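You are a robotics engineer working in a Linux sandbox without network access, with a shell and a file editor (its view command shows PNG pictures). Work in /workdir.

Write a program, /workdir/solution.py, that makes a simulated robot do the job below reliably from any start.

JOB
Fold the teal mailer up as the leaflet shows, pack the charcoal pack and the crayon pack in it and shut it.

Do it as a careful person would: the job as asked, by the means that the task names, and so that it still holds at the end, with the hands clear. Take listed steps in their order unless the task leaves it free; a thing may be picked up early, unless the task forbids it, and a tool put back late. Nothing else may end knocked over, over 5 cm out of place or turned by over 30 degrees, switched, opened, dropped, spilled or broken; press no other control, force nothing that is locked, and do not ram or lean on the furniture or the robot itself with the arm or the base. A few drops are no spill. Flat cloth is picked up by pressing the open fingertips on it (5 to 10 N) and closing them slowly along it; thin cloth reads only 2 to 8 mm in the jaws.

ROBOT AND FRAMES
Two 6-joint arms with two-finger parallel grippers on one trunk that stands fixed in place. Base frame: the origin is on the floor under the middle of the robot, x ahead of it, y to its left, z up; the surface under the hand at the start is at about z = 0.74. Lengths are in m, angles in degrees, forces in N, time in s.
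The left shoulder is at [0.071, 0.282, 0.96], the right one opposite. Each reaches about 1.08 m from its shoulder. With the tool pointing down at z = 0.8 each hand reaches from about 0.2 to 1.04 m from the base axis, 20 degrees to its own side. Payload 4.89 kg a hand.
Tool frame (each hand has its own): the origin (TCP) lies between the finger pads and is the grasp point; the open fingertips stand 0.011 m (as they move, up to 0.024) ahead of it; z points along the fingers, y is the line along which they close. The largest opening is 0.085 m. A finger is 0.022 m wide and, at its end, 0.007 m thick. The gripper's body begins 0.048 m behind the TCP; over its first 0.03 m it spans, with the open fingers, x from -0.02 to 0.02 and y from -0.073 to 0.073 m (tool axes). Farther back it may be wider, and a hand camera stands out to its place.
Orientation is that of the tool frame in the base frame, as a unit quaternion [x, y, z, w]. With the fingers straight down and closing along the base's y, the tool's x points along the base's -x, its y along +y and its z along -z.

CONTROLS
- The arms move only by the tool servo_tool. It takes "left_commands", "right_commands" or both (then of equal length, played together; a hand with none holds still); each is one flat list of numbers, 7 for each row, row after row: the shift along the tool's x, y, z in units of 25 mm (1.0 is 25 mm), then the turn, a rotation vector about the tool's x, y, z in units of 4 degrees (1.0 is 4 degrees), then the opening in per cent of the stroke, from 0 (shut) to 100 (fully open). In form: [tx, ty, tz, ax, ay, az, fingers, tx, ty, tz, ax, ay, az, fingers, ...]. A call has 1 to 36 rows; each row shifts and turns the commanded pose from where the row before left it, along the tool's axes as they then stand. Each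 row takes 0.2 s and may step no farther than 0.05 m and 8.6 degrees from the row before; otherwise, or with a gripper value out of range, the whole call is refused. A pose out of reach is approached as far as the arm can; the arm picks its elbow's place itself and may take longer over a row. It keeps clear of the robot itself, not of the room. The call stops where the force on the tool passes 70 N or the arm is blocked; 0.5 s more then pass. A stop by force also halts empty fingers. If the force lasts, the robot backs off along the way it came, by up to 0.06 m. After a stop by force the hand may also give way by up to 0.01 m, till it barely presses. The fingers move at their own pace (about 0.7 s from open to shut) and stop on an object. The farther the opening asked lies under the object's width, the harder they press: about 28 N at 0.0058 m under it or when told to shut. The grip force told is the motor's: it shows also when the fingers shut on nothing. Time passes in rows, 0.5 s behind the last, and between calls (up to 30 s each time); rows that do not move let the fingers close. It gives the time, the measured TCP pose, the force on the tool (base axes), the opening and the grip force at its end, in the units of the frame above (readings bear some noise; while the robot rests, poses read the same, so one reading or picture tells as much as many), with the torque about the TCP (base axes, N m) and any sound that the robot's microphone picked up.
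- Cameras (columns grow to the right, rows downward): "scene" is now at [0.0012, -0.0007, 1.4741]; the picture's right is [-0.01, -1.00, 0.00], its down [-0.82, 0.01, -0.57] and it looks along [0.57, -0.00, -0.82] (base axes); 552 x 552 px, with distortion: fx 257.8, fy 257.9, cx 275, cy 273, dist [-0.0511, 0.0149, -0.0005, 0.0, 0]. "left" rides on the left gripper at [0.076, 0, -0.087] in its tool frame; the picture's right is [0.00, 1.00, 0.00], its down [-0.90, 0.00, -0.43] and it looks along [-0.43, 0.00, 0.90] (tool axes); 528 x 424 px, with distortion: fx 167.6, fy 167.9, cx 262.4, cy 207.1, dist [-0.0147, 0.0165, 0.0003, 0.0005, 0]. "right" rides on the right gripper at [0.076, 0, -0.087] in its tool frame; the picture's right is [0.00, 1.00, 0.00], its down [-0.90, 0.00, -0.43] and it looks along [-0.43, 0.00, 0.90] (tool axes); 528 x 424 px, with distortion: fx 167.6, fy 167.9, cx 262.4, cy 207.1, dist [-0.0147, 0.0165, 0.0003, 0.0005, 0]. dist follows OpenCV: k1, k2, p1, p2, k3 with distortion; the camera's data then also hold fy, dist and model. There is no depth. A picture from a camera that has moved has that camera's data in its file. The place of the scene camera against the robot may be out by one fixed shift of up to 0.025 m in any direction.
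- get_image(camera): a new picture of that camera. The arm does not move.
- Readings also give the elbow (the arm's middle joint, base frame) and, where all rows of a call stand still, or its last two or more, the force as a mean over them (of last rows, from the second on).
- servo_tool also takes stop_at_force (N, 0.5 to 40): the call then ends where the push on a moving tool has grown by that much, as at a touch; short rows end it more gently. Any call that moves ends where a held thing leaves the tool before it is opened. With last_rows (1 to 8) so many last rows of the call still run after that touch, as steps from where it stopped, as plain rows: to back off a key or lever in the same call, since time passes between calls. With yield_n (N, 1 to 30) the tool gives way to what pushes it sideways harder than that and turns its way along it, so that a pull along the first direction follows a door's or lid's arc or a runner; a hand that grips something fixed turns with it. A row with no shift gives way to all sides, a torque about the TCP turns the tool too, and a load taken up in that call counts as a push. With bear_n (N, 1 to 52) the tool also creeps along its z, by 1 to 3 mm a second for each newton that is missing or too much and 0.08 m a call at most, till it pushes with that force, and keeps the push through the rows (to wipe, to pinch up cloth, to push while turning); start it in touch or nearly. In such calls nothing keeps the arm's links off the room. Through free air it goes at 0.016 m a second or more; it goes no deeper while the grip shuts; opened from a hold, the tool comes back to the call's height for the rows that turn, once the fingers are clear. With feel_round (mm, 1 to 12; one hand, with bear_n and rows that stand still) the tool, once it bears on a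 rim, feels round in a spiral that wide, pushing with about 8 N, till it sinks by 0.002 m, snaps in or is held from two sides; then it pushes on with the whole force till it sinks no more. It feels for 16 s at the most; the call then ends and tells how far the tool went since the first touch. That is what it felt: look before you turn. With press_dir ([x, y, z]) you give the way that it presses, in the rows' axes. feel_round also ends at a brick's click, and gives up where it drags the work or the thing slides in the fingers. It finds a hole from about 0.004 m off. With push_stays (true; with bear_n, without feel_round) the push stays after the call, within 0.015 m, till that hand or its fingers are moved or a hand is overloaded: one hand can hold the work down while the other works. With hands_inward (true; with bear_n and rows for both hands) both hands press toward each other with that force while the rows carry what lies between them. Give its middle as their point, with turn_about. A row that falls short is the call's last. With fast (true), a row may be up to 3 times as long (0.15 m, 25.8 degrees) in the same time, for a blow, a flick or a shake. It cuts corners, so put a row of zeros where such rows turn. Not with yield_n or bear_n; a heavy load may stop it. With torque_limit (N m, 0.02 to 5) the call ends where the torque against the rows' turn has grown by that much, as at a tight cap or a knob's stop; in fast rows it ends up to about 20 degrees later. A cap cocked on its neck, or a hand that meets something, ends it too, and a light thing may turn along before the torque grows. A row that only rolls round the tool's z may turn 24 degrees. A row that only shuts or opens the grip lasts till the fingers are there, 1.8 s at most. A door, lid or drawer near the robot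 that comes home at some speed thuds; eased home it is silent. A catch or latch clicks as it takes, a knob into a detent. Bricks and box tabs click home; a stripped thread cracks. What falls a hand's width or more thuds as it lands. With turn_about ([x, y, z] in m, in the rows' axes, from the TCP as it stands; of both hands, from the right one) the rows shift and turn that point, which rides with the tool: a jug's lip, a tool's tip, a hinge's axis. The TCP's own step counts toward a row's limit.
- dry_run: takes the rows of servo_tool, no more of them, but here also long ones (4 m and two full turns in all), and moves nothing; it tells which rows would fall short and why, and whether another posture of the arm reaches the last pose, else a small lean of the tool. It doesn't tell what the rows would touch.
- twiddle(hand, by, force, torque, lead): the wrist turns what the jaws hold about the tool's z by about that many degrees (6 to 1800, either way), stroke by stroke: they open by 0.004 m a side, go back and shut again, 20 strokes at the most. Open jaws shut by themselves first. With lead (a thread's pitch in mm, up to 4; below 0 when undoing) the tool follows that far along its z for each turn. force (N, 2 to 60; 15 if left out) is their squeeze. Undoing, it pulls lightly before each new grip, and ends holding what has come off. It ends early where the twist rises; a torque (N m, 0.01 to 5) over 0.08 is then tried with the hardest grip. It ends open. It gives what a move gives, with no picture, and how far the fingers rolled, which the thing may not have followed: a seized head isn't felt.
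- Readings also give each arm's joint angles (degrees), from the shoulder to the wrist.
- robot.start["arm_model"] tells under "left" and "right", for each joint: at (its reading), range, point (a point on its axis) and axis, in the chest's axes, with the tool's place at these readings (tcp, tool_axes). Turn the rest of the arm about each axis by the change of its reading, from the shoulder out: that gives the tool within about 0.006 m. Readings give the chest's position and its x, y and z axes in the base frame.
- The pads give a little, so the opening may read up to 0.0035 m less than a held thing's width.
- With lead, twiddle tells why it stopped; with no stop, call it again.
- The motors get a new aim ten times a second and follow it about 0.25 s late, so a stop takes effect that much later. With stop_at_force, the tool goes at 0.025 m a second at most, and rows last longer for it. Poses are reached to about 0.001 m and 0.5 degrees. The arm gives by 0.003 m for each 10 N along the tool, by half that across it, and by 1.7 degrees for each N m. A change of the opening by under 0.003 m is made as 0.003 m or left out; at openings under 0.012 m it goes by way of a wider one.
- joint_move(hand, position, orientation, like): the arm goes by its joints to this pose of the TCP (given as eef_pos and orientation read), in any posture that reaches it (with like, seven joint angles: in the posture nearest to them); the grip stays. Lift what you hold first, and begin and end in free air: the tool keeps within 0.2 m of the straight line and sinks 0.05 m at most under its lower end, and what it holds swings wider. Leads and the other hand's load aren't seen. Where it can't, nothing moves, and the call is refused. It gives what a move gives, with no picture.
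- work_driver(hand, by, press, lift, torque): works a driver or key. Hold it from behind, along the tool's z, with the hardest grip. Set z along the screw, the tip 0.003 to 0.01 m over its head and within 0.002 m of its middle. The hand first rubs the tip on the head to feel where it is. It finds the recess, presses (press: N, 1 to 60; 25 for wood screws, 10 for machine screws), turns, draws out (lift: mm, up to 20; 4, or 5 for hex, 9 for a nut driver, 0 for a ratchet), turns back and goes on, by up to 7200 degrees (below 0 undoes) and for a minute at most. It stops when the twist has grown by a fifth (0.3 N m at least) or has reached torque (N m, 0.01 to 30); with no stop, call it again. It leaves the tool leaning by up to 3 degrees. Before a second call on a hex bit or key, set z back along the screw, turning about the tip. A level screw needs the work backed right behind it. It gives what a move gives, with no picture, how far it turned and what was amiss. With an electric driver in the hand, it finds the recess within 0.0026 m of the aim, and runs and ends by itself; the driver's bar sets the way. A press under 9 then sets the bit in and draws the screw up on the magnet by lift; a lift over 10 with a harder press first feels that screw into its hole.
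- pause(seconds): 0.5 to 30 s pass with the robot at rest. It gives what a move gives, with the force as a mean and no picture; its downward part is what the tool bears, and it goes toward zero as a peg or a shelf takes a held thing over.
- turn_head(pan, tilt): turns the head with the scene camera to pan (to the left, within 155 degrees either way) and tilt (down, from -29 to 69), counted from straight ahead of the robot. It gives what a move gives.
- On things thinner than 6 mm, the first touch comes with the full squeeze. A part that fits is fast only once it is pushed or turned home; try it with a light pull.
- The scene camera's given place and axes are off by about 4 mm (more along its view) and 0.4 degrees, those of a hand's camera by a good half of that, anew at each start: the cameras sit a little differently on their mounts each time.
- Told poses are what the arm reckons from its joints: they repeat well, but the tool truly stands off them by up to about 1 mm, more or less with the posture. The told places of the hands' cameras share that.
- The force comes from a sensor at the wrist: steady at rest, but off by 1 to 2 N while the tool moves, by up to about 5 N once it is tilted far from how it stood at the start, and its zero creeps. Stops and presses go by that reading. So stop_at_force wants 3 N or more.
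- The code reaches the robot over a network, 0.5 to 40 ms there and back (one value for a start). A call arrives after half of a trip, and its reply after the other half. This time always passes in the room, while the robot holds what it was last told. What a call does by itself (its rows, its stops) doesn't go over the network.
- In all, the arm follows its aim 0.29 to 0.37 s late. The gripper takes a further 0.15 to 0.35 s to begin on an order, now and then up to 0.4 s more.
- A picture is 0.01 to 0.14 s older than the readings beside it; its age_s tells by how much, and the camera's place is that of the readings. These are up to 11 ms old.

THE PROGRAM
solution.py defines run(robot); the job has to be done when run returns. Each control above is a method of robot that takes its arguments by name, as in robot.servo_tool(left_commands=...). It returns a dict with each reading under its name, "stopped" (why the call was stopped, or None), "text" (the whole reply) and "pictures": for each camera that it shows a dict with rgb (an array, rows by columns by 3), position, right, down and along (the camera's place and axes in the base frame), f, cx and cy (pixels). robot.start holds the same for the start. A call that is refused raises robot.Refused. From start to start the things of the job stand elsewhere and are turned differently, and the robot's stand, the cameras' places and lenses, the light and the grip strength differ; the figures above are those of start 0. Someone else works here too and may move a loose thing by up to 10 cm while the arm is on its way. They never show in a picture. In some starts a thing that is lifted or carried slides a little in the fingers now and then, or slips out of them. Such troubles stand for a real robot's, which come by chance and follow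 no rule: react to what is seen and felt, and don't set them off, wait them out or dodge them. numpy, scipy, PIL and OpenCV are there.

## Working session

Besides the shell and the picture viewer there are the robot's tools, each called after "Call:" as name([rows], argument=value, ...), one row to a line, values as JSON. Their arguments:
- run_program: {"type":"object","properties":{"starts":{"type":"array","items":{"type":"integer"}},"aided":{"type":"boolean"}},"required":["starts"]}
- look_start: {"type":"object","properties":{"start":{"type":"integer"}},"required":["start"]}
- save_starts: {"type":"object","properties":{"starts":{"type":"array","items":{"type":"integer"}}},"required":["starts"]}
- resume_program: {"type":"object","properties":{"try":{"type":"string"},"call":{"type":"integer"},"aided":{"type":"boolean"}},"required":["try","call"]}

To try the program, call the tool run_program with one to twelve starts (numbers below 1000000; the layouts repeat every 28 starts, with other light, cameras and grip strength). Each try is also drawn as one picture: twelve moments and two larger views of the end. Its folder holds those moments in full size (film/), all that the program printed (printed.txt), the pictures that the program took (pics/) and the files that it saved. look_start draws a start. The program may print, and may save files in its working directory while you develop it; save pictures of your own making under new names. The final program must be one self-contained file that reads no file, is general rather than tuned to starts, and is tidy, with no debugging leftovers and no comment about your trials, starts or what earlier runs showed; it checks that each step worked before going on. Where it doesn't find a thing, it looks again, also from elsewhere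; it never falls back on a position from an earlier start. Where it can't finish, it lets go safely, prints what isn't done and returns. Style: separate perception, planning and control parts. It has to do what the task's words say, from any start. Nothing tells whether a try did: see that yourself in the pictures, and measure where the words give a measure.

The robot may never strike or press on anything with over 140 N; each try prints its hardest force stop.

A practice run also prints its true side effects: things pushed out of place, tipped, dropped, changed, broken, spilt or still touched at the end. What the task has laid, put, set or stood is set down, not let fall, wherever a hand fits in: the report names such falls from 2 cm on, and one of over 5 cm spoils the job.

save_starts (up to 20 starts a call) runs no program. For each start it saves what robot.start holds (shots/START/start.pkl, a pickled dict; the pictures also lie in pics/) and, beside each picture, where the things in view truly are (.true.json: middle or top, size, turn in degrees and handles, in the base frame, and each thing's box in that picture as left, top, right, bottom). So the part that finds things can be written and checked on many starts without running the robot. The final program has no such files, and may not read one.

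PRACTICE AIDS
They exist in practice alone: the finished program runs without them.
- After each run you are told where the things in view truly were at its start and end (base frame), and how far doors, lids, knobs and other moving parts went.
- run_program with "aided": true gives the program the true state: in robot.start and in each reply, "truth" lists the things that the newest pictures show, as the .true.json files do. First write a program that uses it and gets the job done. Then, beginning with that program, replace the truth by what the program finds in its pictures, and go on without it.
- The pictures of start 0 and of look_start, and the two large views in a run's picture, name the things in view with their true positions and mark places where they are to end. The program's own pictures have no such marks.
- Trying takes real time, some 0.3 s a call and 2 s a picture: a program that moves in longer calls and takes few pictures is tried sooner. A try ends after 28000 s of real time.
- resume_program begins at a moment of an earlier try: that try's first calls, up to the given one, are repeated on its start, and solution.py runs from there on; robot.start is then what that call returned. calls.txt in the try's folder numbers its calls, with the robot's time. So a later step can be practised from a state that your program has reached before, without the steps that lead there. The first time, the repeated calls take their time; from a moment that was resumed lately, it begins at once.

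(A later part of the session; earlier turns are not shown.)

```bash
cd /workdir && cat fin/5_control.py fin/6_job.py
```

```text
# ================================================================== control

GIVE = 0.37  # how far an arm gives for each newton that it presses down with


class Hitch(Exception):
    """A move or a grip didn't go as planned; the step may be tried again."""


class Unfinished(Exception):
    """A step of the job could not be done."""


class Arms:
    """Moves the two hands along paths of poses and keeps track of what they were last told."""

    def __init__(self, robot):
        self.robot, self.state = robot, robot.start
        self.opening = {hand: min(85.0, self.width(hand)) for hand in HANDS}
        self.aim = {hand: self.pose(hand) for hand in HANDS}
        self.pressing = set()
        self.clicks = 0

    def pose(self, hand):
        rot = Rot.from_quat(self.state[hand + '_orientation'])
        reach = rot.apply([0, 0, tip_reach(self.opening[hand])])
        return Pose(1000 * np.array(self.state[hand + '_eef_pos']) + reach, rot, self.opening[hand])

    def force(self, hand):
        return np.array(self.state[hand + '_contact_force'])

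    def width(self, hand):
        return 1000 * self.state[hand + '_width']

    def _steps(self, paths, speed):
        """Cuts the hands' paths into equally many steps, one for each row."""
        steps = {hand: [self.aim[hand]] for hand in paths}
        for leg in range(max(len(path) for path in paths.values())):
            ends = {hand: (steps[hand][-1], path[min(leg, len(path) - 1)]) for hand, path in paths.items()}
            count = 1
            for a, b in ends.values():
                angle = max(np.linalg.norm(b.angles() - a.angles()), np.degrees((a.rot.inv() * b.rot).magnitude()))
                length = max(np.linalg.norm(b.tip - a.tip), np.linalg.norm(b.tcp - a.tcp))
                count = max(count, int(np.ceil(max(length / speed, angle / 8) - 1e-6)))
            for hand, (a, b) in ends.items():
                steps[hand] += [a.toward(b, (k + 1) / count) for k in range(count)]
        return steps

    @staticmethod
    def _rows(steps):
        rows = []
        for a, b in zip(steps, steps[1:]):
            rows += list(a.rot.inv().apply(b.tcp - a.tcp) / 25)
            rows += list((a.rot.inv() * b.rot).as_rotvec(degrees=True) / 4)
            rows.append(np.clip(b.opening / 0.85, 0, 100))
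        return [float(value) for value in rows]

    def _call(self, steps, options):
        """Runs up to 36 rows. Returns how many of them ran."""
        self.state = self.robot.servo_tool(**{h + '_commands': self._rows(s) for h, s in steps.items()}, **options)
        self.clicks += str(self.state.get('heard')).count('click')
        stopped = self.state['stopped']
        ran = len(next(iter(steps.values()))) - 1
        row = re.search(r'row (\d+)', stopped or '')
        ran = min(ran, int(row.group(1))) if row else ran
        self.opening.update({hand: steps[hand][ran].opening for hand in steps})
        self.pressing = self.pressing | set(steps) if 'bear_n' in options else self.pressing - set(steps)
        for hand in HANDS:
            pose, force = self.pose(hand), self.force(hand)
            if hand in self.pressing:
                pose = pose.shifted(-GIVE * force[2] * UP)
            elif hand in steps and not stopped:
                lag = np.linalg.norm(pose.tip - steps[hand][-1].tip)
                pose = steps[hand][-1] if lag < 2.5 + 1.2 * GIVE * np.linalg.norm(force) else pose
            self.aim[hand] = pose
        return ran

    def move(self, paths, speed=45.0, **options):
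        """Runs one or both hands through their poses at up to speed mm a row. Raises Hitch where that is stopped."""
        steps = self._steps({h: path if isinstance(path, list) else [path] for h, path in paths.items()}, speed)
        done, count = 0, len(next(iter(steps.values()))) - 1
        while done < count:
            done += max(1, self._call({h: [self.aim[h]] + s[done + 1:done + 37] for h, s in steps.items()}, options))
            stopped = self.state['stopped']
            if stopped and 'left the tool' in stopped:
                steps = self._steps({hand: s[done:] for hand, s in steps.items()}, speed)
                done, count = 0, len(next(iter(steps.values()))) - 1
            elif stopped:
                raise Hitch(stopped)
            elif any(np.linalg.norm(self.aim[h].tip - steps[h][done].tip) > 15 for h in set(steps) - self.pressing):
                raise Hitch('a pose is out of reach')

    def go(self, hand, path, speed=45.0, **options):
        self.move({hand: path}, speed, **options)

    def feel(self, hand, path, newtons=10.0):
        """Goes slowly, and raises Hitch where the hand meets more than this force."""
        self.go(hand, path, 5.0, stop_at_force=newtons)

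    def press(self, hand, newtons, seconds=0.6, shift=(0, 0, 0)):
        """Bears straight down with this force, and goes on doing so till the hand is moved."""
        down = [float(value) for value in self.aim[hand].rot.inv().apply(-UP)]
        self.go(hand, dwell(self.aim[hand].shifted(shift), seconds), bear_n=newtons, press_dir=down, push_stays=True)

    def hold_down(self, hand, pose, newtons):
        """Sets the fingertips on a spot and keeps them pressed there, without a sideways strain."""
        self.go(hand, pose.shifted(22 * UP))
        self.feel(hand, pose.shifted(1.5 * UP))
        self.press(hand, newtons)
        strain = self.force(hand) * (1, 1, 0)
        if np.linalg.norm(strain) > 4:
            self.press(hand, newtons, 0.4, strain / 3.3)

    def lift(self, hand, height):
        self.go(hand, self.pose(hand).shifted(height * UP), 25.0)


# ================================================================== the job

TRIES = 4
GRIP_HEIGHT = 7.0  # of the fingertips, above the underside of a pack that they hold
DEEPEST = 19.0  # any lower in the mailer, the open fingers would wedge between its front and back walls


class Job:
    """The steps of the job in their order. Each is checked by a look, and tried again where it hasn't worked."""

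    def __init__(self, robot):
        self.robot, self.arms, self.eyes = robot, Arms(robot), Eyes(robot)
        self.box = self.edge = self.spot = self.view = None
        self.flat = True
        self.slack = {}  # how far each crease may have moved between two looks
        self.unsure = ()  # the creases that have been worked on since the last look
        self.packs = {}  # where each pack was last seen
        self.holder = None  # the hand that pinches the front wall
        self.locked, self.carried = set(), set()

    def do(self):
        self.clear_the_way(self.survey())
        self.achieve('the blank is not squared up', lambda: squared(self.box.frame, self.spot, self.edge.yaw),
                     self.square_up, tries=7)
        self.achieve('the cameras do not agree on the blank', lambda: self.eyes.mounts['left'].any(), self.calibrate)
        self.fold('right', 'back wall', 72, self.raise_back_wall)
        self.fold('right', 'front wall', 66, self.raise_front_wall)
        for hand in HANDS:
            self.fold(hand, f'{hand} back ear', 68, self.fold_flap, back_ear_paths)
            self.fold(hand, f'{hand} front ear', 68, self.fold_flap, front_ear_paths)
        for hand in HANDS[::-1]:
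            self.achieve(f'the {hand} side wall is not locked', lambda: hand in self.locked, self.make_side, hand, self.arms.clicks)
        for hand in HANDS:
            self.fold(hand, f'{hand} wing', 80, self.fold_flap, wing_paths)
        self.fold('right', 'tuck', 55, self.fold_tuck)
        for name in PACKS:
            self.achieve(f'the {name} is not in the mailer', lambda: self.holds(name), self.pack, name, tries=6)
        self.fold('right', 'lid', 84, self.shut_lid)

    # ---- trying, looking and backing off

    def achieve(self, failure, done, step, *args, tries=TRIES):
        for _ in range(tries):
            if done():
                return
            try:
                step(*args)
            except Hitch as hitch:
                print(f'{failure} yet ({hitch}); backing off')
                self.back_off()
                self.look(OTHER[self.holder or 'left'])
        if not done():
            raise Unfinished(failure)

    def fold(self, hand, crease, least, step, *args):
        """Has a step fold a crease, till the hand's camera sees it rest at the least angle or more."""
        def attempt():
            step(hand, crease, *args)
            self.look(hand)

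        self.achieve(f'the {crease} is not folded', lambda: self.box.angles[crease] >= least, attempt)

    def work_on(self, *creases):
        self.unsure = creases
        self.slack.update(dict.fromkeys(creases, 6))

    def waiting_pose(self, hand):
        return over_blank(self.box.frame, hand) if self.flat else station(self.box.frame, hand)

    def look(self, hand):
        """Measures the mailer with this hand's camera, and from other places where that shows too little of it."""
        for shift in ((0, 0, 0), (40, -50, 50), (110, 0, 110)):
            self.arms.go(hand, self.waiting_pose(hand).shifted(vec(shift[1], -SIDE[hand] * shift[0], shift[2])))
            picture = self.eyes.take(hand)
            found = track_mailer([picture], self.box, self.slack, self.unsure)
            if found:
                self.box, self.unsure, self.view = found, (), picture
                if not self.flat and abs(wrap(found.frame.yaw - SQUARE)) > 50:
                    raise Unfinished('the mailer has been turned away from the hands')
                return picture
            self.box = search_mailer(self.eyes.take('scene'), self.box, range(-60, 61, 6), 240)
        raise Unfinished('the mailer is not to be seen as it should be')

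    def back_off(self):
        """Draws the free hands back along their fingers, and up to where they wait."""
        for hand in HANDS:
            pose = self.arms.pose(hand)
            if hand != self.holder and pose.tip[2] < TABLE_TOP + 205:
                pose = pose.opened(max(pose.opening, self.arms.width(hand) + 12) if self.arms.width(hand) > 1.5 else 0)
                back = pose.shifted(-45 * pose.rot.apply(UP))
                self.arms.go(hand, dwell(pose, 0.8) + [back, back.shifted(max(0, TABLE_TOP + 110 - back.tip[2]) * UP)], 12.0)
                self.withdraw(hand)

    def withdraw(self, hand):
        way = [] if self.flat else [gate(self.box.frame, hand, self.arms.opening[hand])]
        self.arms.go(hand, way + [self.waiting_pose(hand)])

    # ---- finding the things and bringing the blank to the table's edge

    def overview(self, pan=0.0, tilt=50.0):
        self.robot.turn_head(pan=pan, tilt=tilt)
        self.arms.move({hand: parked(hand) for hand in HANDS})
        return self.eyes.take('scene')

    def survey(self):
        """Finds the blank and the table's edge. Returns the head camera's picture of the table."""
        for pan, tilt in ((0, 50), (25, 42), (-25, 42)):
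            scene = self.overview(pan, tilt)
            guess = search_mailer(scene, Mailer(Frame((750, 0), 0)), range(0, 360, 6), 480)
            self.box = track_mailer([scene], guess, {})
            if self.box and find_edge(scene, Chart(half=(600, 400))):
                break
        else:
            raise Unfinished('the flat mailer is not to be seen on the table')
        close = self.look('left' if self.box.frame.out(BLANK_MIDDLE)[1] > 0 else 'right')
        self.eyes.calibrate([close, self.eyes.take('scene')], self.box, ['scene'])
        scene.remount(self.eyes.mounts['scene'])
        self.edge = find_edge(scene, Chart(half=(600, 400)))
        return scene

    def clear_the_way(self, scene):
        """Sets aside a pack that lies where the blank is going to pass."""
        chart = Chart(cell=5.0)
        for name in PACKS:
            self.packs[name] = find_pack(scene, name, Frame((750, 0), 0), 640) or self.seek_pack(name)
        things = self.box.faces() + [on_table(scene.eye, pack_corners(*item)) for item in self.packs.items()]
        table = table_top(scene, chart) | (chart.room(1 - chart.draw(things), open_sides=True) < 25)
        place_on_table = self.edge.into(chart.points.reshape(-1, 3)).reshape(chart.points.shape)
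        table &= place_on_table[..., 1] > 0
        blocked = ~table & (np.abs(place_on_table[..., 0]) < BLANK_RADIUS) & (place_on_table[..., 1] > 250)
        free_depth = place_on_table[blocked, 1].min(initial=600)
        self.spot = turning_spot(self.edge, free_depth)
        clearance = chart.room(1 - chart.draw(swept_by_the_work(self.box, self.edge, self.spot)), open_sides=True)
        room = (chart.room(table) > 20) & (place_on_table[..., 1] < free_depth - 50)

        def clear(name):
            return (clearance[chart.draw([pack_corners(name, self.packs[name])]) > 0] > 15).all()

        for name in PACKS:
            others = chart.draw([pack_corners(*item) for item in self.packs.items() if item[0] != name])
            for margin in (55, 40, 25):
                free = room & (clearance > margin) & (chart.room(1 - others, open_sides=True) > 30)
                goal = parking_place(chart, free, name, self.packs[name])
                if goal:
                    self.achieve(f'the {name} is not out of the way', lambda: clear(name), self.set_aside, name, goal)
                    break

    def slide(self, frames, points):
        """Takes the blank through the frames, with each hand's fingertips at a point of its rim."""
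        down, stroke, up = (dict(zip(HANDS, part)) for part in zip(*(stroke_path(frames, h, points[h]) for h in HANDS)))
        self.arms.move(down)
        self.arms.move(stroke, stop_at_force=25.0)
        self.box = self.box.moved(frames[-1])
        self.arms.move({hand: [up[hand], self.waiting_pose(hand)] for hand in HANDS})

    def square_up(self):
        self.slide(*next_stroke(self.box.frame, self.spot, self.edge.yaw))
        self.look('right')

    def calibrate(self):
        """Looks at the blank with each hand spun three ways, to learn how the hands' cameras sit."""
        pictures = []
        for hand in HANDS:
            self.arms.go(OTHER[hand], over_blank(self.box.frame, OTHER[hand], 330))
            for spin, height in ((0, 230), (-90, 320), (0, 340), (90, 320)):
                self.arms.go(hand, over_blank(self.box.frame, hand, 70, height, spin))
                pictures.append(self.eyes.take(hand))
            self.arms.go(hand, over_blank(self.box.frame, hand, 330 if hand == HANDS[0] else 130))
        seen = [track_mailer([picture], self.box, {}) for picture in pictures]
        self.box = seen[-1] or self.box
        if all(box and box.frame.gap(self.box.frame) < 16 for box in seen):
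            self.box = self.eyes.calibrate(pictures, self.box, HANDS)

    def bring_to_edge(self, within):
        """Slides the blank till its front wall juts out over the table's edge."""
        for _ in range(TRIES):
            picture = self.look('right')
            self.edge = find_edge(picture, Chart(self.edge.origin, (90, 360), 2.0)) or self.edge
< truncated lines 297-332 >
...{'left back ear': 6, 'right back ear': 6})
        arms.lift('left', 57)
        arms.move({'left': [gate(frame, 'left'), station(frame, 'left')],
                   'right': [place(frame, (230, 20, 240), slant('right', 0, 25, 50)), station(frame, 'right')]})

    def tip_lid_onto_fingers(self):
        arms, frame = self.arms, self.box.frame
        arms.move({'left': [seesaw(frame, 120), seesaw(frame, 30), seesaw(frame, 20)],
                   'right': [place(frame, (130, 200, 110), stance(-30, 20)), under_lid(frame, 60, 40), under_lid(frame, 60, 8)]})
        arms.move({'left': seesaw(frame, -5), 'right': under_lid(frame, 60)}, 5.0, stop_at_force=15.0)
        arms.go('right', under_lid(frame), 15.0)
        arms.go('left', [seesaw(frame, height) for height in (-2, 1, 5, 40)])

    def raise_front_wall(self, _, crease):
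        arms = self.arms
        if self.box.angles[crease] < 45:
            self.bring_to_edge(22)
        self.work_on(crease)
        frame = self.box.frame
        beside, under, fold, away = front_wall_paths(frame, self.box.angles[crease])
        hold = place(frame, (-40, 21, 6.5), stance(0, -20, -8))
        arms.move({'left': [gate(frame, 'left'), hold.shifted(60 * UP)], 'right': beside})
        arms.hold_down('left', hold, 40)
        arms.feel('right', under)
        arms.go('right', fold, 9.0)
        arms.go('right', away, 20.0)
        self.box = self.box.bent({crease: 78})
        arms.lift('left', 63)
        arms.move({hand: [gate(frame, hand), station(frame, hand)] for hand in HANDS})

    # ---- holding the mailer by its front wall

    def pinching(self, hand):
        pose = pinch_pose(self.box.frame, hand)
        return self.holder == hand and 1.5 < self.arms.width(hand) < 5 and np.linalg.norm(self.arms.pose(hand).tip - pose.tip) < 12

    def steady(self, hand):
        """Has this hand pinch the front wall and bear down, away from the table's edge; the other hand then looks."""
        if self.pinching(hand):
            return
        if self.holder:
            self.let_go()
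            self.look(hand)
        arms, frame = self.arms, self.box.frame
        lean = 15 if len(self.locked) == 2 else 5
        out = 42 * cosd(self.box.angles['front wall'])

        def astride(height, part, opening):
            return pinch_pose(frame, hand, height, out * part, opening, lean)

        arms.go(hand, [gate(frame, hand, 20), astride(125, 1, 44).shifted(aside(frame, hand, 40)), astride(80, 1, 44)])
        arms.feel(hand, astride(30, 1, 44))
        arms.go(hand, [astride(30, 0.6, 20), astride(30, 0.2, 8)] + dwell(astride(30, 0, 0), 1))
        if not 1.5 < arms.width(hand) < 5:
            raise Hitch('the jaws missed the front wall')
        self.holder = hand
        goal = away_from_edge(self.edge)
        if frame.gap(goal) > 35:
            arms.go(hand, [pinch_pose(at, hand, height, lean=lean) for at, height in ((frame, 34), (goal, 34), (goal, 30))], 15.0)
            self.box = self.box.moved(goal)
        arms.press(hand, 12, 0.8)
        self.box = self.box.bent({'front wall': 90})
        self.look(OTHER[hand])
        if not self.pinching(hand):
            raise Hitch('the mailer has shifted in the jaws')

    def let_go(self):
        hand, self.holder = self.holder, None
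        pose = self.arms.pose(hand).shifted(self.box.frame.rot.apply([0, 0 if self.locked else -4, 0])).opened(36)
        self.arms.go(hand, dwell(pose, 1) + [pose.shifted(self.box.frame.rot.apply([0, -4, 80]))], 25.0)
        self.withdraw(hand)
        if not self.locked:
            self.box = self.box.bent({'front wall': 80})

    # ---- the flaps and the side walls

    def fold_flap(self, hand, crease, paths):
        self.steady(OTHER[hand])
        self.work_on(crease)
        reach, fold, away = paths(self.box, hand)
        self.arms.go(hand, reach[:-1])
        self.arms.go(hand, reach[-1], 15.0)
        self.arms.go(hand, fold, 9.0)
        self.box = self.box.bent({crease: 88})
        self.arms.go(hand, away, 20.0)
        self.withdraw(hand)

    def make_side(self, hand, clicks_before):
        """Raises a side's outer wall, rolls its inner wall down over the ears and presses till the tabs click."""
        arms, other = self.arms, OTHER[hand]
        panels = [f'{hand} {name}' for name in ('outer wall', 'wall top', 'inner wall')]
        self.steady(other)
        if not self.locked and self.box.angles['back wall'] < 84:
            self.straighten_back_wall()
        self.work_on(*panels)
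        frame = self.box.frame
        outer, _, inner = np.cumsum([self.box.angles[panel] for panel in panels])
        if inner < 235:
            ready, rise, roll = side_paths(frame, hand, *((12, 12) if outer < 15 else (outer, inner)))
            if outer < 15:
                self.reach_under_side(hand)
            else:
                arms.go(hand, [gate(frame, hand), ready.shifted(aside(frame, hand, 25, 70)), ready])
            arms.go(hand, rise, 15.0)
            arms.go(hand, roll, 8.0)
            if arms.width(hand) > 19:
                raise Hitch('the inner wall does not come down')
            arms.go(hand, side_clamp(frame, hand, 24, 16))
        else:
            astride = [side_clamp(frame, hand, *at).shifted(aside(frame, hand, -10)) for at in ((95, 50, -10), (24, 50))]
            arms.go(hand, [gate(frame, hand, 40), astride[0]])
            arms.feel(hand, astride[1])
        for _ in range(2):
            arms.go(hand, dwell(side_clamp(frame, hand, 22, 8), 1) + [side_clamp(frame, hand, 15, 8)])
            if not 8.8 < arms.width(hand) < 13:
                raise Hitch('the jaws are not on the double wall')
            self.box = self.box.bent(dict.fromkeys(panels, 89.5))
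            arms.press(hand, 50, 2.4)
            arms.go(hand, dwell(side_clamp(frame, hand, 17, 8), 0.4) + dwell(side_clamp(frame, hand, 20, 16), 0.6), 10.0)
            if arms.clicks >= clicks_before + 2:
                break
        arms.go(hand, dwell(side_clamp(frame, hand, 20, 30), 0.6) + [side_clamp(frame, hand, 95, 30, -10)])
        self.withdraw(hand)
        square = panels + [f'{hand} front ear', f'{hand} back ear', 'front wall', 'back wall']
        self.box = self.box.bent(dict.fromkeys(square, 89.5))
        if arms.clicks > clicks_before:
            self.locked.add(hand)
            self.slack.update(dict.fromkeys(square, 0.7))
            self.unsure = ()
        self.look(hand)

    def straighten_back_wall(self):
        """Pushes the back wall upright: while it sags, its ears stand too high for a side to close over them."""
        way = beside_lid(self.box.frame, self.box.angles['back wall'] - 10)
        self.arms.go('right', way)
        push = [lid_prop(self.box.frame, angle) for angle in (85, 95, 104)]
        self.arms.go('right', push + dwell(push[-1], 2) + push[::-1] + way[-1:], 10.0)
        self.arms.go('right', way[::-1])
        self.box = self.box.bent({'back wall': 86})
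        self.look('right')

    def reach_under_side(self, hand):
        """The holding hand tips the mailer, so that the other one's fingers get under the flat side."""
        arms, frame, other = self.arms, self.box.frame, OTHER[hand]
        under = under_side(frame, hand)
        arms.move({other: [pinch_pose(frame, other, 31), pinch_pose(frame, other, 32, roll=5.5)],
                   hand: [under.shifted(aside(frame, hand, 50, 60)), under.shifted(aside(frame, hand, 45, 5))]}, 25.0)
        arms.go(hand, under, 15.0)
        arms.move({other: pinch_pose(frame, other), hand: side_touch(frame, hand, 12, 12)}, 10.0)
        arms.press(other, 10)
        if not self.pinching(other):
            raise Hitch('the mailer has slid in the jaws')

    def fold_tuck(self, hand, crease):
        """Grips the tuck, bends the lid back out of the packs' way, and folds the tuck forward."""
        self.steady(OTHER[hand])
        arms, frame = self.arms, self.box.frame
        lid, tuck = self.box.angles['lid'] + self.box.angles['back wall'] - 90, self.box.angles[crease]

        def grip(*args):
            return tuck_grip(frame, hand, *args)

        self.work_on('lid', crease)
        above = grip(lid, tuck, 50, 75)
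        arms.go(hand, [place(frame, (SIDE[hand] * 170, 30, 250), stance(SIDE[hand] * 45), 50), above])
        arms.feel(hand, grip(lid, tuck, 50))
        arms.go(hand, [grip(lid, tuck, 20), grip(lid, tuck, 8)] + dwell(grip(lid, tuck), 1))
        if not 1.5 < arms.width(hand) < 5:
            raise Hitch('the jaws missed the tuck')
        back = [grip(angle, max(-angle, tuck)) for angle in sweep(lid, -68)]
        arms.go(hand, back + [grip(-68, angle) for angle in sweep(83, 132)] + dwell(grip(-68, 132), 3.6), 8.0)
        self.box = self.box.bent({'lid': -33, crease: 75})
        arms.go(hand, [grip(-50, 108), grip(-35, 80)] + dwell(grip(-35, 80, 30), 0.8) + [grip(-35, 80, 30, 85)], 15.0)
        arms.go(hand, place(frame, (SIDE[hand] * 170, 30, 240), stance(SIDE[hand] * 45), 30))

    # ---- the packs

    def seek_pack(self, name):
        """Looks over the table for a pack, with the head camera and then with the hands' cameras."""
        anywhere = Frame((750, 0), 0)
        for pan in (0, 30, -30):
            found = find_pack(self.overview(pan), name, anywhere, 640)
            if found:
                return found
        for hand in HANDS:
            for x, y in ((520, 400), (740, 400), (700, 150), (500, 150)):
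                self.arms.go(hand, place(Frame((x, -SIDE[hand] * y), SQUARE), (0, 0, 270), stance()))
                found = find_pack(self.eyes.take(hand), name, anywhere, 640)
                if found:
                    return found
            self.arms.go(hand, parked(hand))
        raise Unfinished(f'the {name} is not to be seen')

    def pick_up(self, name):
        """Takes a pack across its width with the hand on its side. Returns that hand."""
        arms, width = self.arms, PACKS[name][1]
        for _ in range(TRIES):
            frame = self.packs[name]
            hand = 'left' if frame.origin[1] > self.box.frame.origin[1] else 'right'
            hover = pack_grip(frame, 110, 85)
            arms.go(hand, [hover.shifted(110 * UP), hover])
            found = find_pack(self.eyes.take(hand), name, frame, 160)
            if found and found.gap(Frame(frame.origin, found.yaw - wrap(found.yaw - frame.yaw, 180)), 50) < 30:
                self.packs[name] = found
                break
            arms.lift(hand, 110)
            self.packs[name] = found or self.seek_pack(name)
        else:
            raise Hitch('it does not lie still')
        arms.go(hand, [pack_grip(found, 70, 80), pack_grip(found, 30, 76)])
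        arms.feel(hand, pack_grip(found, GRIP_HEIGHT, 76), 8.0)
        arms.go(hand, [pack_grip(found, GRIP_HEIGHT, width + 6)] + dwell(pack_grip(found, GRIP_HEIGHT, width - 7), 1))
        arms.go(hand, pack_grip(found, 22, width - 7), 10.0)
        self.check_grip(hand, name)
        return hand

    def check_grip(self, hand, name):
        if abs(self.arms.width(hand) - PACKS[name][1]) > 4:
            raise Hitch('it is not between the jaws')

    def set_down(self, hand, name, frame):
        """Takes the pack low over the table to a place, and lets go of it there."""
        arms, width = self.arms, PACKS[name][1]
        arms.go(hand, pack_grip(frame, 22, width - 7), 25.0)
        self.check_grip(hand, name)
        arms.go(hand, pack_grip(frame, GRIP_HEIGHT + 1, width - 7), 4.0)
        arms.go(hand, dwell(pack_grip(frame, GRIP_HEIGHT + 1, 76), 1) + [pack_grip(frame, 110, 76)])
        self.packs[name] = find_pack(self.eyes.take(hand), name, frame, 160) or frame
        arms.go(hand, [pack_grip(frame, 200, 40), self.waiting_pose(hand)])

    def set_aside(self, name, goal):
        self.set_down(self.pick_up(name), name, goal)

    def holds(self, name):
        """Whether the last look shows the pack lying in the mailer."""
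        found = name in self.carried and find_pack(self.view, name, self.box.frame, 70, stack_height(name))
        return bool(found) and np.all(np.abs(self.box.frame.into(found.origin)[:2]) < (60, 35))

    def pack(self, name):
        """Lays a pack in the middle of the mailer, on top of what is in it."""
        if self.holder:
            hand = self.holder
            self.let_go()
            self.look(hand)
        hand = self.pick_up(name)
        arms, width = self.arms, PACKS[name][1]
        self.carried.add(name)
        self.look(OTHER[hand])
        frame = self.box.frame
        way = carry_path(frame, hand, self.packs[name], width - 7)
        arms.go(hand, way[:-3], 30.0)
        self.check_grip(hand, name)
        arms.go(hand, way[-3:], 35.0)
        self.check_grip(hand, name)
        low = max(stack_height(name) + GRIP_HEIGHT + 1.5, DEEPEST)
        try:
            arms.feel(hand, box_grip(frame, hand, low + 6, width - 7))
        except Hitch:
            self.check_grip(hand, name)
            arms.go(hand, way[::-1], 30.0)
            self.set_down(hand, name, self.packs[name])
            raise
        arms.go(hand, box_grip(frame, hand, low, width - 7), 4.0)
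        arms.go(hand, dwell(box_grip(frame, hand, low, width + 4), 1) + [box_grip(frame, hand, low + 12, width + 4)], 6.0)
        arms.go(hand, dwell(box_grip(frame, hand, low + 18, 20), 0.8) + [box_grip(frame, hand, 85, 20), box_grip(frame, hand, 130, 20, y=-50)], 20.0)
        self.withdraw(hand)
        self.look(hand)

    # ---- the lid

    def shut_lid(self, hand, crease):
        arms, other, frame = self.arms, OTHER[hand], self.box.frame
        self.work_on(crease)
        above, ready, swing, home = lid_paths(self.box, hand)
        arms.go(other, [gate(frame, other), wall_hold(frame, other).shifted(35 * UP)])
        arms.hold_down(other, wall_hold(frame, other), 25)
        arms.go(hand, above)
        arms.feel(hand, ready)
        arms.go(hand, swing, 8.0)
        if arms.width(hand) > swing[-1].opening + 6:
            raise Hitch('the tuck has not curled in')
        arms.go(hand, home, 6.0)
        self.box = self.box.bent({crease: 90, 'tuck': 89, 'left wing': 90, 'right wing': 90})
        arms.lift(hand, 100)
        arms.lift(other, 60)
        arms.move({h: station(frame, h) for h in HANDS})

    def leave(self):
        """Lets go of the mailer and takes both hands well clear."""
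        if self.holder:
            self.let_go()
        if self.box:
            self.back_off()
        self.arms.move({hand: self.arms.aim[hand].shifted(vec(0, -SIDE[hand] * 120, 20)) for hand in HANDS})


def run(robot):
    job = Job(robot)
    try:
        job.do()
        print('The mailer is folded, packed and shut.')
    except (Unfinished, Hitch, robot.Refused) as trouble:
        print(f'Not done: {trouble}.')
    try:
        job.leave()
    except (Hitch, robot.Refused) as trouble:
        print(f'The hands could not be taken clear: {trouble}.')
```

```bash
cd /workdir && cat fin/3_perception.py fin/dev.py mock.py ed.py lg.sh
```

```text
# =============================================================== perception

class Picture:
    """One picture: where points fall in it, and which of its pixels are teal, warm (wood, cut edges) or neither."""

    def __init__(self, camera, data, mount=np.zeros(6)):
        self.camera, self.data = camera, data
        self.remount(mount)
        red, green, blue = cv2.split(cv2.GaussianBlur(data['rgb'].astype(np.float32), (0, 0), 0.7))
        self.warmth = red - 0.5 * green
        self.teal = (green > 1.25 * red + 3) & (blue < 1.12 * green + 4)
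        self.warm = (blue < 0.66 * red - 3) & (green < 0.9 * red)
        self.orange = (green < 0.62 * red) & (blue < 0.38 * red) & (red > 45)
        self.wood = self.warm & (red - blue > 0.5 * np.percentile(np.r_[(red - blue)[self.warm & ~self.orange], 60], 95))
        self.drab = ~self.wood & ~self.teal

    def remount(self, mount):
        """Corrects the told place of the camera by a shift (mm) and a turn (radians) in its own axes."""
        axes = np.array([self.data[key] for key in ('right', 'down', 'along')], float)
        self.eye = 1000 * np.array(self.data['position'], float) + mount[:3] @ axes
        self.axes = cv2.Rodrigues(mount[3:])[0].T @ axes

    def pixels(self, points):
        local = (points - self.eye) @ self.axes.T
        x, y = (local[..., k] / np.maximum(local[..., 2], 1e-3) for k in (0, 1))
        k1, k2, p1, p2, k3 = self.data['dist']
        r2 = np.minimum(x * x + y * y, 6.0)
        radial = 1 + r2 * (k1 + r2 * (k2 + r2 * k3))
        column = self.data['cx'] + self.data['f'] * (x * radial + 2 * p1 * x * y + p2 * (r2 + 2 * x * x))
        row = self.data['cy'] + self.data['fy'] * (y * radial + p1 * (r2 + 2 * y * y) + 2 * p2 * x * y)
        return np.clip(np.stack([column, row], -1), -9, 9999).astype(np.float32)

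    def read(self, layer, pixels):
        return cv2.remap(layer.astype(np.float32), pixels, None, cv2.INTER_LINEAR)


class Chart:
    """The table top seen from straight above, as cells; rows run along the base's x and columns along its y."""

    def __init__(self, centre=(750, 0), half=(600, 850), cell=3.0):
        self.cell = cell
        self.corner = np.array(centre[:2], float) - half
        rows, columns = np.mgrid[:int(2 * half[0] / cell) + 1, :int(2 * half[1] / cell) + 1]
        self.points = np.dstack([self.corner[0] + cell * rows, self.corner[1] + cell * columns,
                                 np.full(rows.shape, TABLE_TOP)])

    def cells(self, points):
        return ((points[..., :2] - self.corner) / self.cell)[..., ::-1]

    def of(self, picture, layer, height=0.0):
        return picture.read(layer, picture.pixels(self.points + height * UP))

    def draw(self, polygons):
        canvas = np.zeros(self.points.shape[:2], np.uint8)
        for polygon in polygons:
            cv2.fillConvexPoly(canvas, cv2.convexHull(np.int32(16 * self.cells(polygon))), 1, shift=4)
        return canvas

    def room(self, free, open_sides=False):
        """For each cell, how far it lies from the nearest one that is not free."""
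        padded = np.pad(np.uint8(free), 1, constant_values=open_sides)
        return self.cell * cv2.distanceTransform(padded, cv2.DIST_L2, 5)[1:-1, 1:-1]


def on_table(eye, points):
    """Where the points appear to lie on the table top, seen from the eye."""
    return eye + (points - eye) * (eye[2] - TABLE_TOP) / np.maximum(eye[2] - points[:, 2:], 30)


def best_cover(picture, inside, around, shape, near, turns, span, size, cell):
    """The frame, within a span of one that is near, in which a shape lies best on one layer and amid another.

    shape(frame) gives convex bodies that reach up to size from the frame's origin. Also gives the score, up to 2."""
    chart, stencil = Chart(near.origin, (span + size,) * 2, cell), Chart(near.origin, (size, size), cell)
    layers = [chart.of(picture, layer) for layer in (inside, around)]
    best = (near, -np.inf)
    for by in turns:
        turned = Frame(near.origin, wrap(near.yaw + by))
        body = stencil.draw([on_table(picture.eye, corners) for corners in shape(turned)])
        border = np.float32(stencil.room(1 - body, open_sides=True) < 15) - body
        cover = sum(cv2.matchTemplate(layer, np.float32(part / max(part.sum(), 1)), cv2.TM_CCORR)
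                    for layer, part in zip(layers, (body, border)))
        _, score, _, (column, row) = cv2.minMaxLoc(cover)
        if score > best[1]:
            best = (Frame(near.origin[:2] + cell * vec(row, column) - span, turned.yaw), score)
    return best


def search_mailer(picture, mailer, turns, span):
    """The mailer at the rough place where it best covers the teal in the picture."""
    teal = picture.teal.astype(np.float32)
    frame, _ = best_cover(picture, teal - picture.warm, -teal, lambda f: mailer.moved(f).faces(),
                          mailer.frame, turns, span, 320, 4.0)
    return mailer.moved(frame)


def find_pack(picture, name, near, span, bottom=0.0):
    """The frame of a pack that lies flat at a height, within a span of a frame that is near it; or None."""
    colour, least = (picture.orange, 1.42) if name == 'crayon pack' else (picture.drab, 1.68)
    colour = cv2.morphologyEx(np.uint8(colour), cv2.MORPH_CLOSE, np.ones((5, 5), np.uint8)) > 0

    def shape(frame):
        return [pack_corners(name, frame, bottom)]

    size = 132 + 4 * bottom
    frame, _ = best_cover(picture, colour, ~colour, shape, near, range(0, 180, 10), span, size, 4.0)
    frame, score = best_cover(picture, colour, ~colour, shape, frame, range(-12, 13, 2), 24, size, 1.0)
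    return frame if score > least else None


def table_top(picture, chart):
    """The cells of the chart that show the bare table."""
    wood = cv2.morphologyEx(np.uint8(chart.of(picture, picture.wood) > 0.5), cv2.MORPH_OPEN, np.ones((3, 3), np.uint8))
    _, labels, stats, _ = cv2.connectedComponentsWithStats(wood)
    areas = stats[:, cv2.CC_STAT_AREA] * (np.arange(len(stats)) > 0)
    return (labels > 0) & (areas[labels] > 0.25 * areas.max())


def find_edge(picture, chart):
    """The frame on the table's front edge straight ahead of the robot, with Y pointing onto the table; or None."""
    top = table_top(picture, chart)
    columns = np.flatnonzero(top.any(0))
    if len(columns) < 20:
        return None
    steps = np.arange(-12, 12.1, 0.5)
    first = chart.points[top.argmax(0)[columns], columns]
    probes = picture.pixels(first[:, None] + np.outer(steps, (1, 0, 0)))
    rise = np.maximum(np.diff(picture.read(picture.warmth, probes)), 0) ** 3
    x, y = first[:, 0] + rise @ (steps[1:] - 0.25) / (rise.sum(1) + 1e-9), first[:, 1]
    bare = picture.read(picture.drab, probes)[:, :10].mean(1) > 0.5
    line = vec(0, np.median(x[bare]) if bare.any() else 0)
    for within in (12, 6, 3):
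        kept = bare & (np.abs(x - np.polyval(line, y)) < within)
        if kept.sum() * chart.cell < 120:
            return None
        line = np.polyfit(y[kept], x[kept], 1)
    return Frame((line[1], 0), SQUARE - np.degrees(np.arctan(line[0])))


class Edges:
    """The borders between teal and not teal that a mailer would show in a picture, matched with those it shows."""

    def __init__(self, picture, mailer, reach):
        owners = np.concatenate([np.full(len(p.rim), k) for k, p in enumerate(PANELS.values())])
        points = np.vstack([mailer.out(name, p.rim) for name, p in PANELS.items()])
        tangents = np.vstack([p.tangents @ mailer.placed[name][0].T for name, p in PANELS.items()])
        sides = unit(np.cross(points - picture.eye, tangents) + 1e-9)
        met, teal = mailer.cast(picture.eye, np.vstack([points - sides, points + sides]))
        met, teal = met.reshape(2, -1), teal.reshape(2, -1)
        shown = (teal[0] != teal[1]) & (met == owners).any(0)
        self.owners, self.points = owners[shown], points[shown]
        self.sides = sides[shown] * np.where(teal[0, shown], 1, -1)[:, None]
        self.pixel = np.linalg.norm(self.points - picture.eye, axis=1) / picture.data['f']
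        self._match(picture, reach)

    def _match(self, picture, reach):
        """Looks across each border, up to reach pixels to either side, for the step from teal to warm."""
        steps = np.arange(-reach - 2.5, reach + 2.6, 0.5)
        probes = picture.pixels(self.points[:, None] + self.sides[:, None] * np.outer(self.pixel, steps)[..., None])
        warmth, teal, warm = (picture.read(layer, probes) for layer in (picture.warmth, picture.teal, picture.warm))
        rise = warmth[:, 6:-2] - warmth[:, 2:-6]
        peak = (rise[:, 1:-1] >= rise[:, :-2]) & (rise[:, 1:-1] > rise[:, 2:]) & (teal[:, :-10] > 0.5)
        strong = np.where(peak & (rise[:, 1:-1] > 12), rise[:, 1:-1], 0)
        best = (strong * np.exp(-(steps[5:-5] / (1.3 * reach)) ** 2)).argmax(1)
        before, at, after = (rise[np.arange(len(best)), best + k] for k in range(3))
        self.offsets = steps[5 + best] + 0.25 * (after - before) / np.maximum(2 * at - before - after, 1e-3)
        self.matched = strong.max(1) > 0
        self.strength = np.clip(at / 35, 0, 1) * self.matched
        middle = len(steps) // 2
        self.in_view = (np.maximum(teal, warm)[:, [middle - 5, middle + 5]] > 0.5).all(1)

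    def agreement(self, crease=None):
        """How many border points, of all panels or those beyond a crease, the picture bears out and belies."""
        mine = np.array([crease is None or hangs_on(name, crease) for name in PANELS])[self.owners]
        borne = self.matched & (np.abs(self.offsets) < 2)
        return int((mine & borne).sum()), int((mine & ~borne & self.in_view).sum())


def fit_mailer(pictures, mailer, slack, mounts=None, reaches=(10, 7, 4, 3, 2.5)):
    """Moves the mailer, and bends the creases that have slack, till its borders lie on those in the pictures.

    Where mounts are given (by camera), they are corrected along with it."""
    creases, cameras, expected = list(slack), list(mounts or ()), mailer
    sigma = np.r_[40, 40, 0.4, np.radians([slack[c] for c in creases]), ([3] * 3 + [0.005] * 3) * len(cameras)]
    for reach in reaches:
        bends = np.radians([mailer.angles[c] - expected.angles[c] for c in creases])
        rows, misses = [np.diag(1 / sigma)], [-np.concatenate([np.zeros(3), bends, *(mounts[c] for c in cameras)]) / sigma]
        for picture in pictures:
            edges = Edges(picture, mailer, reach)

            def swing(axis, through):
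                return (np.cross(axis, edges.points - through) * edges.sides).sum(1)

            columns = [edges.sides[:, 0], edges.sides[:, 1], swing(UP, mailer.frame.origin)]
            for crease in creases:
                beyond = np.array([hangs_on(name, crease) for name in PANELS])[edges.owners]
                panel = PANELS[crease]
                columns.append(beyond * swing(mailer.placed[crease][0] @ panel.axis, mailer.out(crease, panel.hinge)))
            for camera in cameras:
                effects = [edges.sides @ axis for axis in picture.axes] + [swing(axis, picture.eye) for axis in picture.axes]
                columns += [-effect * (camera == picture.camera) for effect in effects]
            weights = edges.strength / np.sqrt(1 + (edges.offsets / (0.25 * reach)) ** 2)
            rows.append(np.array(columns).T * (weights / edges.pixel)[:, None])
            misses.append(edges.offsets * weights)
        step = np.linalg.lstsq(np.vstack(rows), np.concatenate(misses), rcond=None)[0]
        frame = Frame(mailer.frame.origin[:2] + step[:2], mailer.frame.yaw + np.degrees(step[2]))
        mailer = mailer.moved(frame).bent({c: mailer.angles[c] + np.degrees(d) for c, d in zip(creases, step[3:])})
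        for camera, change in zip(cameras, step[3 + len(creases):].reshape(-1, 6)):
            mounts[camera] = mounts[camera] + change
        for picture in pictures:
            if picture.camera in cameras:
                picture.remount(mounts[picture.camera])
    return mailer


def agreement(pictures, mailer, crease=None):
    return np.sum([Edges(picture, mailer, 2.5).agreement(crease) for picture in pictures], 0)


def find_angle(pictures, mailer, crease):
    """The angle of a crease that the pictures bear out best; the angle it was taken to have wins a near tie."""
    def merit(angle):
        borne, belied = agreement(pictures, mailer.bent({crease: angle}))
        return borne - belied - 0.04 * abs(angle - mailer.angles[crease])

    lowest, highest = (-48, 96) if crease == 'lid' else (-24, 111) if 'ear' in crease else (-6, 111)
    return max(np.r_[mailer.angles[crease], lowest:highest:3], key=merit)


def track_mailer(pictures, mailer, slack, unsure=()):
    """The mailer as the pictures show it, starting from how it is taken to stand; None where they don't show it."""
    def settle(guess):
        if unsure:
            guess = fit_mailer(pictures, guess, slack)
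            for crease in unsure:
                guess = guess.bent({crease: find_angle(pictures, guess, crease)})
        guess = fit_mailer(pictures, guess, slack)
        return (guess, *agreement(pictures, guess))

    def merit(result):
        return result[1] - result[2]

    guesses = [mailer] + [mailer.bent(dict(zip(unsure, angles))) for angles in LOOSE_SIDES if len(unsure) == 3]
    found, borne, belied = max(map(settle, guesses), key=merit)
    if borne < 40 or borne < 3 * belied:
        other = settle(search_mailer(pictures[0], found, range(-48, 49, 6), 160))
        found, borne, belied = max((found, borne, belied), other, key=merit)
    return found if borne >= 25 and borne > 1.3 * belied else None


class Eyes:
    """Takes pictures, corrected by what is known of how each camera sits on its mount."""

    def __init__(self, robot):
        self.robot = robot
        self.mounts = {camera: np.zeros(6) for camera in ('scene', *HANDS)}

    def take(self, camera):
        return Picture(camera, self.robot.get_image(camera=camera)['pictures'][camera], self.mounts[camera])

    def calibrate(self, pictures, mailer, cameras):
        """Corrects the cameras' mounts so that all the pictures show the mailer in one place, which it returns."""
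        mounts = {camera: self.mounts[camera] for camera in cameras}
        mailer = fit_mailer(pictures, mailer, {}, mounts, (14, 10, 7, 4, 3, 2.5, 2.5))
        self.mounts.update(mounts)
        return mailer


# ---- development only
import pickle,sys
np.set_printoptions(precision=1,suppress=True,linewidth=200)
class D: job=None; truth=[]; ang={}; last={}; shots=[]; pk={}; box=None; rescue=True; f=open('log.txt','w',buffering=1)
def log(*a): print(*a,file=D.f)
def tname(n): return n.replace('teal mailer ','').replace('lid wing','wing').replace('tuck flap','tuck')
def ab(n): return ''.join(w[0] for w in n.split()).upper()
def take_truth(r):
    tr=r.get('truth')
    if not tr: return
    T={tname(t['name']):t for t in tr}; D.T=T
    D.ang.update({n:t['now'] for n,t in T.items() if 'now' in t})
    for k in PACKS:
        if k in T: D.pk[k]=T[k]
    if 'teal mailer' not in T: return
    m=T['teal mailer']; c=np.array(m['centre'])*1000; yaw=m['yaw']; P=[c[:2]];Q=[(0,0)]; D.tilt=m['tilt']
    for n,q in (('left outer wall',(-103.3,0)),('right outer wall',(103.3,0)),('front wall',(0,-54)),('back wall',(0,54))):
        if n in T: P.append(np.array(T[n]['pivot'][:2])*1000); Q.append(q)
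    P=np.array(P);Q=np.array(Q,float)
    if len(P)>=3:
        p=(P-P.mean(0))@[1,1j]; q=(Q-Q.mean(0))@[1,1j]; y=np.degrees(np.angle((p*q.conj()).sum())); yaw=float(np.clip(yaw+wrap(y-yaw),yaw-.5,yaw+.5))
    D.box=Mailer(Frame(P.mean(0)-turn('z',yaw).apply([*Q.mean(0),0])[:2],yaw),D.ang)
def ferr(f,t): return np.r_[t.into(f.origin)[:2],wrap(f.yaw-t.yaw)]
def where():
    f=sys._getframe(2); n=[]
    while f:
        if type(f.f_locals.get('self')).__name__=='Job' and f.f_code.co_name not in('achieve','fold','do','attempt'): n.append(f.f_code.co_name+(f':{f.f_lineno-f.f_code.co_firstlineno}' if not n else ''))
        f=f.f_back
    return '<'.join(n[:2])
_call=Arms._call
def call(self,steps,options):
    old=dict(D.pk); r=_call(self,steps,options); take_truth(self.state); D.n+=1; j=D.job; o=''
    if j.box:
        f=j.box.frame; o=''.join(f" {h[0].upper()}{f.into(self.pose(h).tip).round()}F{np.linalg.norm(self.force(h)):.0f}w{self.width(h):.0f}" for h in steps).replace('. ',' ').replace('.]',']')
        if D.box:
            o+=' '+' '.join(f"{ab(n)}={v:.0f}" for n,v in sorted(D.ang.items()) if abs(v-D.last.get(n,0))>2 and not D.last.update({n:v}))+f" |{ferr(D.box.frame,f)}"+(f" tilt{D.tilt}" if D.tilt else '')
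            for k in old:
                if np.abs(np.subtract(old[k]['centre'],D.pk[k]['centre'])).max()>.003: o+=f" {k[:2]}{np.array(D.pk[k]['centre'])*1000}t{D.pk[k]['tilt']}"
    t=self.state['text']; extra=' '.join(l for l in t.split('\n') if 'out of reach' in l)[:140]
    log(f"{D.n} {self.state['clock']:.0f}s {where()}{re.sub(' +',' ',o)} {self.state['stopped'] or ''} {self.state.get('heard') or ''} {extra}")
    return r
Arms._call=call; D.n=0
def take(self,camera):
    r=self.robot.get_image(camera=camera); take_truth(r); D.n+=1
    p=Picture(camera,r['pictures'][camera],self.mounts[camera]); b=D.job.box
    p.rec=dict(n=D.n,cam=camera,pic=r['pictures'][camera],mount=self.mounts[camera].copy(),where=where(),truth=D.box and (D.box.frame.origin,D.box.frame.yaw,dict(D.ang)),listed=list(getattr(D,'T',())),packs=dict(D.pk),belief=b and (b.frame.origin,b.frame.yaw,dict(b.angles)),slack=dict(D.job.slack))
    D.shots.append(p.rec); return p
Eyes.take=take
_track=track_mailer
def track_mailer(pictures,mailer,slack,unsure=()):
    m=_track(pictures,mailer,slack,unsure); rec=pictures[0].rec; rec['unsure']=unsure; o=f"  SEE {rec['n']} {rec['cam']} {'NONE' if not m else agreement(pictures,m)}"
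    if m: o+=' '+' '.join(f"{ab(c)}={m.angles[c]:.0f}" for c in unsure)
    if rec['truth']:
        t=Mailer(Frame(*rec['truth'][:2]),rec['truth'][2]); bad=not m
        if m:
            e=ferr(m.frame,t.frame); w={c:m.angles[c]-t.angles[c] for c in PANELS if c in rec['listed'] and abs(m.angles[c]-t.angles[c])>4}
            o+=f" err{e} "+' '.join(f"{ab(c)}{v:+.0f}" for c,v in w.items()); bad=rec['cam']!='scene' and (np.abs(e).max()>7 or any(abs(v)>12 for v in w.values()))
        if bad and D.rescue: o+=' RESCUED'; m=t.bent({c:mailer.angles[c] for c in PANELS if c not in rec['listed']})
    log(o); return m
_fp=find_pack
def find_pack(picture,name,near,span,bottom=0.):
    f=_fp(picture,name,near,span,bottom); t=picture.rec['packs'].get(name); picture.rec.setdefault('find',[]).append((name,near.origin,near.yaw,span,bottom))
    e=f and t and ferr(f,Frame(np.array(t['centre'])*1000,t['yaw']))
    if f and t: e[2]=wrap(e[2],180)
    log(f"  PACK {picture.rec['n']} {name[:2]} {picture.camera} {e if t else f and f.origin}"); return f
_fe=find_edge
def find_edge(p,c):
    e=_fe(p,c); log('  EDGE',p.camera,e and (e.origin[0].round(1),round(e.yaw,2))); return e
_init=Job.__init__
def init(self,robot): _init(self,robot); D.job=self; take_truth(robot.start)
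Job.__init__=init
_run=run
def run(robot):
    try: _run(robot)
    finally:
        log('mounts',{c:m*[1,1,1,57,57,57] for c,m in D.job.eyes.mounts.items()}); log('angles',{ab(k):round(v) for k,v in D.ang.items()})
        pickle.dump(D.shots,open('shots.pkl','wb'))
# smoke test: runs final.py against a kinematic stand-in (belief = truth); checks row limits and wrist reach
import sys,pickle,json,traceback
exec(compile(open('/workdir/final.py').read(),'final.py','exec'))
np.set_printoptions(precision=0,suppress=True,linewidth=200)
def stack():
    f=sys._getframe(2); n=[]
    while f:
        if type(f.f_locals.get('self')).__name__=='Job' and f.f_code.co_name not in('achieve','fold','do','attempt'): n.append((f.f_code.co_name,f.f_lineno-f.f_code.co_firstlineno,f.f_locals))
        f=f.f_back
    return n
class Mock:
    class Refused(Exception): pass
    def __init__(s,n):
        s.start=pickle.load(open(f'/workdir/shots/{n}/start.pkl','rb')); s.st=dict(s.start); s.t=0; s.n=0; s.worst={}; s.time={}
    def servo_tool(s,left_commands=None,right_commands=None,**o):
        st=s.st=dict(s.st); s.n+=1; k=stack(); names=[x[0] for x in k]; st['heard']=None
        if left_commands and right_commands: assert len(left_commands)==len(right_commands)
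        for h,c in (('left',left_commands),('right',right_commands)):
            if not c: continue
            c=np.array(c).reshape(-1,7); assert 1<=len(c)<=36 and np.isfinite(c).all()
            p=1000*np.array(st[h+'_eef_pos']); R=Rot.from_quat(st[h+'_orientation']); dt=.5
            for r in c:
                if np.linalg.norm(r[:3])*25>50 or np.linalg.norm(r[3:6])*4>8.6: print('ROW TOO LONG',k[0][:2],r)
                p=p+R.apply(25*r[:3]); R=R*Rot.from_rotvec(4*r[3:6],degrees=True); dt+=max(.2,np.linalg.norm(r[:3])*('stop_at_force' in o))
                d=np.linalg.norm(p-R.apply([0,0,242])-[71,-SIDE[h]*282,960]); key=(k[0][0],k[0][1],h); s.worst[key]=max(s.worst.get(key,0),d)
            st[h+'_eef_pos']=list(p/1000); st[h+'_orientation']=list(R.as_quat()); w=r[6]*.85
            if 7.9<w<8.1 and "make_side" in names: st["heard"]="click, click"; w=10
            if w<1 and (h==J.holder or names[0] in('steady','fold_tuck')): w=3
            for nm,_,loc in k:
                if 'name' in loc and abs(w-(PACKS[loc['name']][1]-7))<.1: w+=6
            st[h+'_width']=w/1000
            if 'make_side' in names and 7.9<w<8.1: st['heard']='click, click'
        s.t+=dt; s.time[names[-1]]=s.time.get(names[-1],0)+dt; st['clock']=s.t
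        return st
    def turn_head(s,**o): return s.st
    def pause(s,**o): return s.st
    def get_image(s,camera): s.n+=1; return s.start
_t=track_mailer; _p=find_pack; _e=find_edge; _i=Job.__init__
def track_mailer(p,m,slack,unsure=()):
    r=_t(p,m,slack,unsure) if p[0].camera=='scene' or FULL else None
    return r if p[0].camera=='scene' else m
def find_pack(p,name,near,span,bottom=0.,*a,**k):
    r=_p(p,name,near,span,bottom,*a,**k)
    if span<400: return near
    t=[t for t in TR if t['name']==name]
    return r or Frame(np.array(t[0]['centre'])*1000,t[0]['yaw']) if t else Frame((650,330 if name[1]=='h' else -330),20)
def find_edge(p,c): return _e(p,c) if p.camera=='scene' else None
_c=Eyes.calibrate
def cal(s,p,m,c):
    _c(s,p,m,c)
    for k in c: s.mounts[k]=np.full(6,1e-6)
    return m
Eyes.calibrate=cal
def init(s,r):
    global J; _i(s,r); J=s
Job.__init__=init
FULL='-f' in sys.argv
import glob
for n in [a for a in sys.argv[1:] if a.isdigit()]:
    TR=json.load(open(glob.glob(f'/workdir/shots/{n}/pics/*scene.true.json')[0])); TR=TR if isinstance(TR,list) else [v for v in TR.values() if isinstance(v,list)][0]
    m=Mock(n); print('start',n,end=' ')
    try: run(m)
    except Exception: traceback.print_exc()
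    print('  calls',m.n,'time %.0f'%m.t,'far:',{f'{k[0]}:{k[1]}{k[2][0]}':int(v) for k,v in m.worst.items() if v>835})
    if '-t' in sys.argv: print({k:int(v) for k,v in m.time.items()})
def edit(p,*pairs):
    p='/workdir/fin/'+p; s=open(p).read()
    for a,b in pairs:
        if isinstance(a,tuple): i=s.index(a[0]); assert s.count(a[0])==1,a; a=s[i:s.index(a[1],i)]
        assert s.count(a)==1,(p,s.count(a),a[:60]); s=s.replace(a,b)
    open(p,'w').write(s)
# lg.sh run_start from to [grep]
awk -v a=$2 -v b=$3 '{ if ($1 ~ /^[0-9]+$/) n=$1; if (n>=a && n<=b) print }' runs/$1/log.txt | sed -E 's/; the commanded pose is now the measured one//; s/<[a-z_]+//; s/ \(the readings are from after the stop\)//; s/the force on the tool passed its limit/LIMIT/; s/np.float64//; s/ +/ /g; s/\[ /[/g; s/ \]/]/g; s/ [0-9]+s / /' | cut -c1-190 | grep -E "${4:-.}"
```

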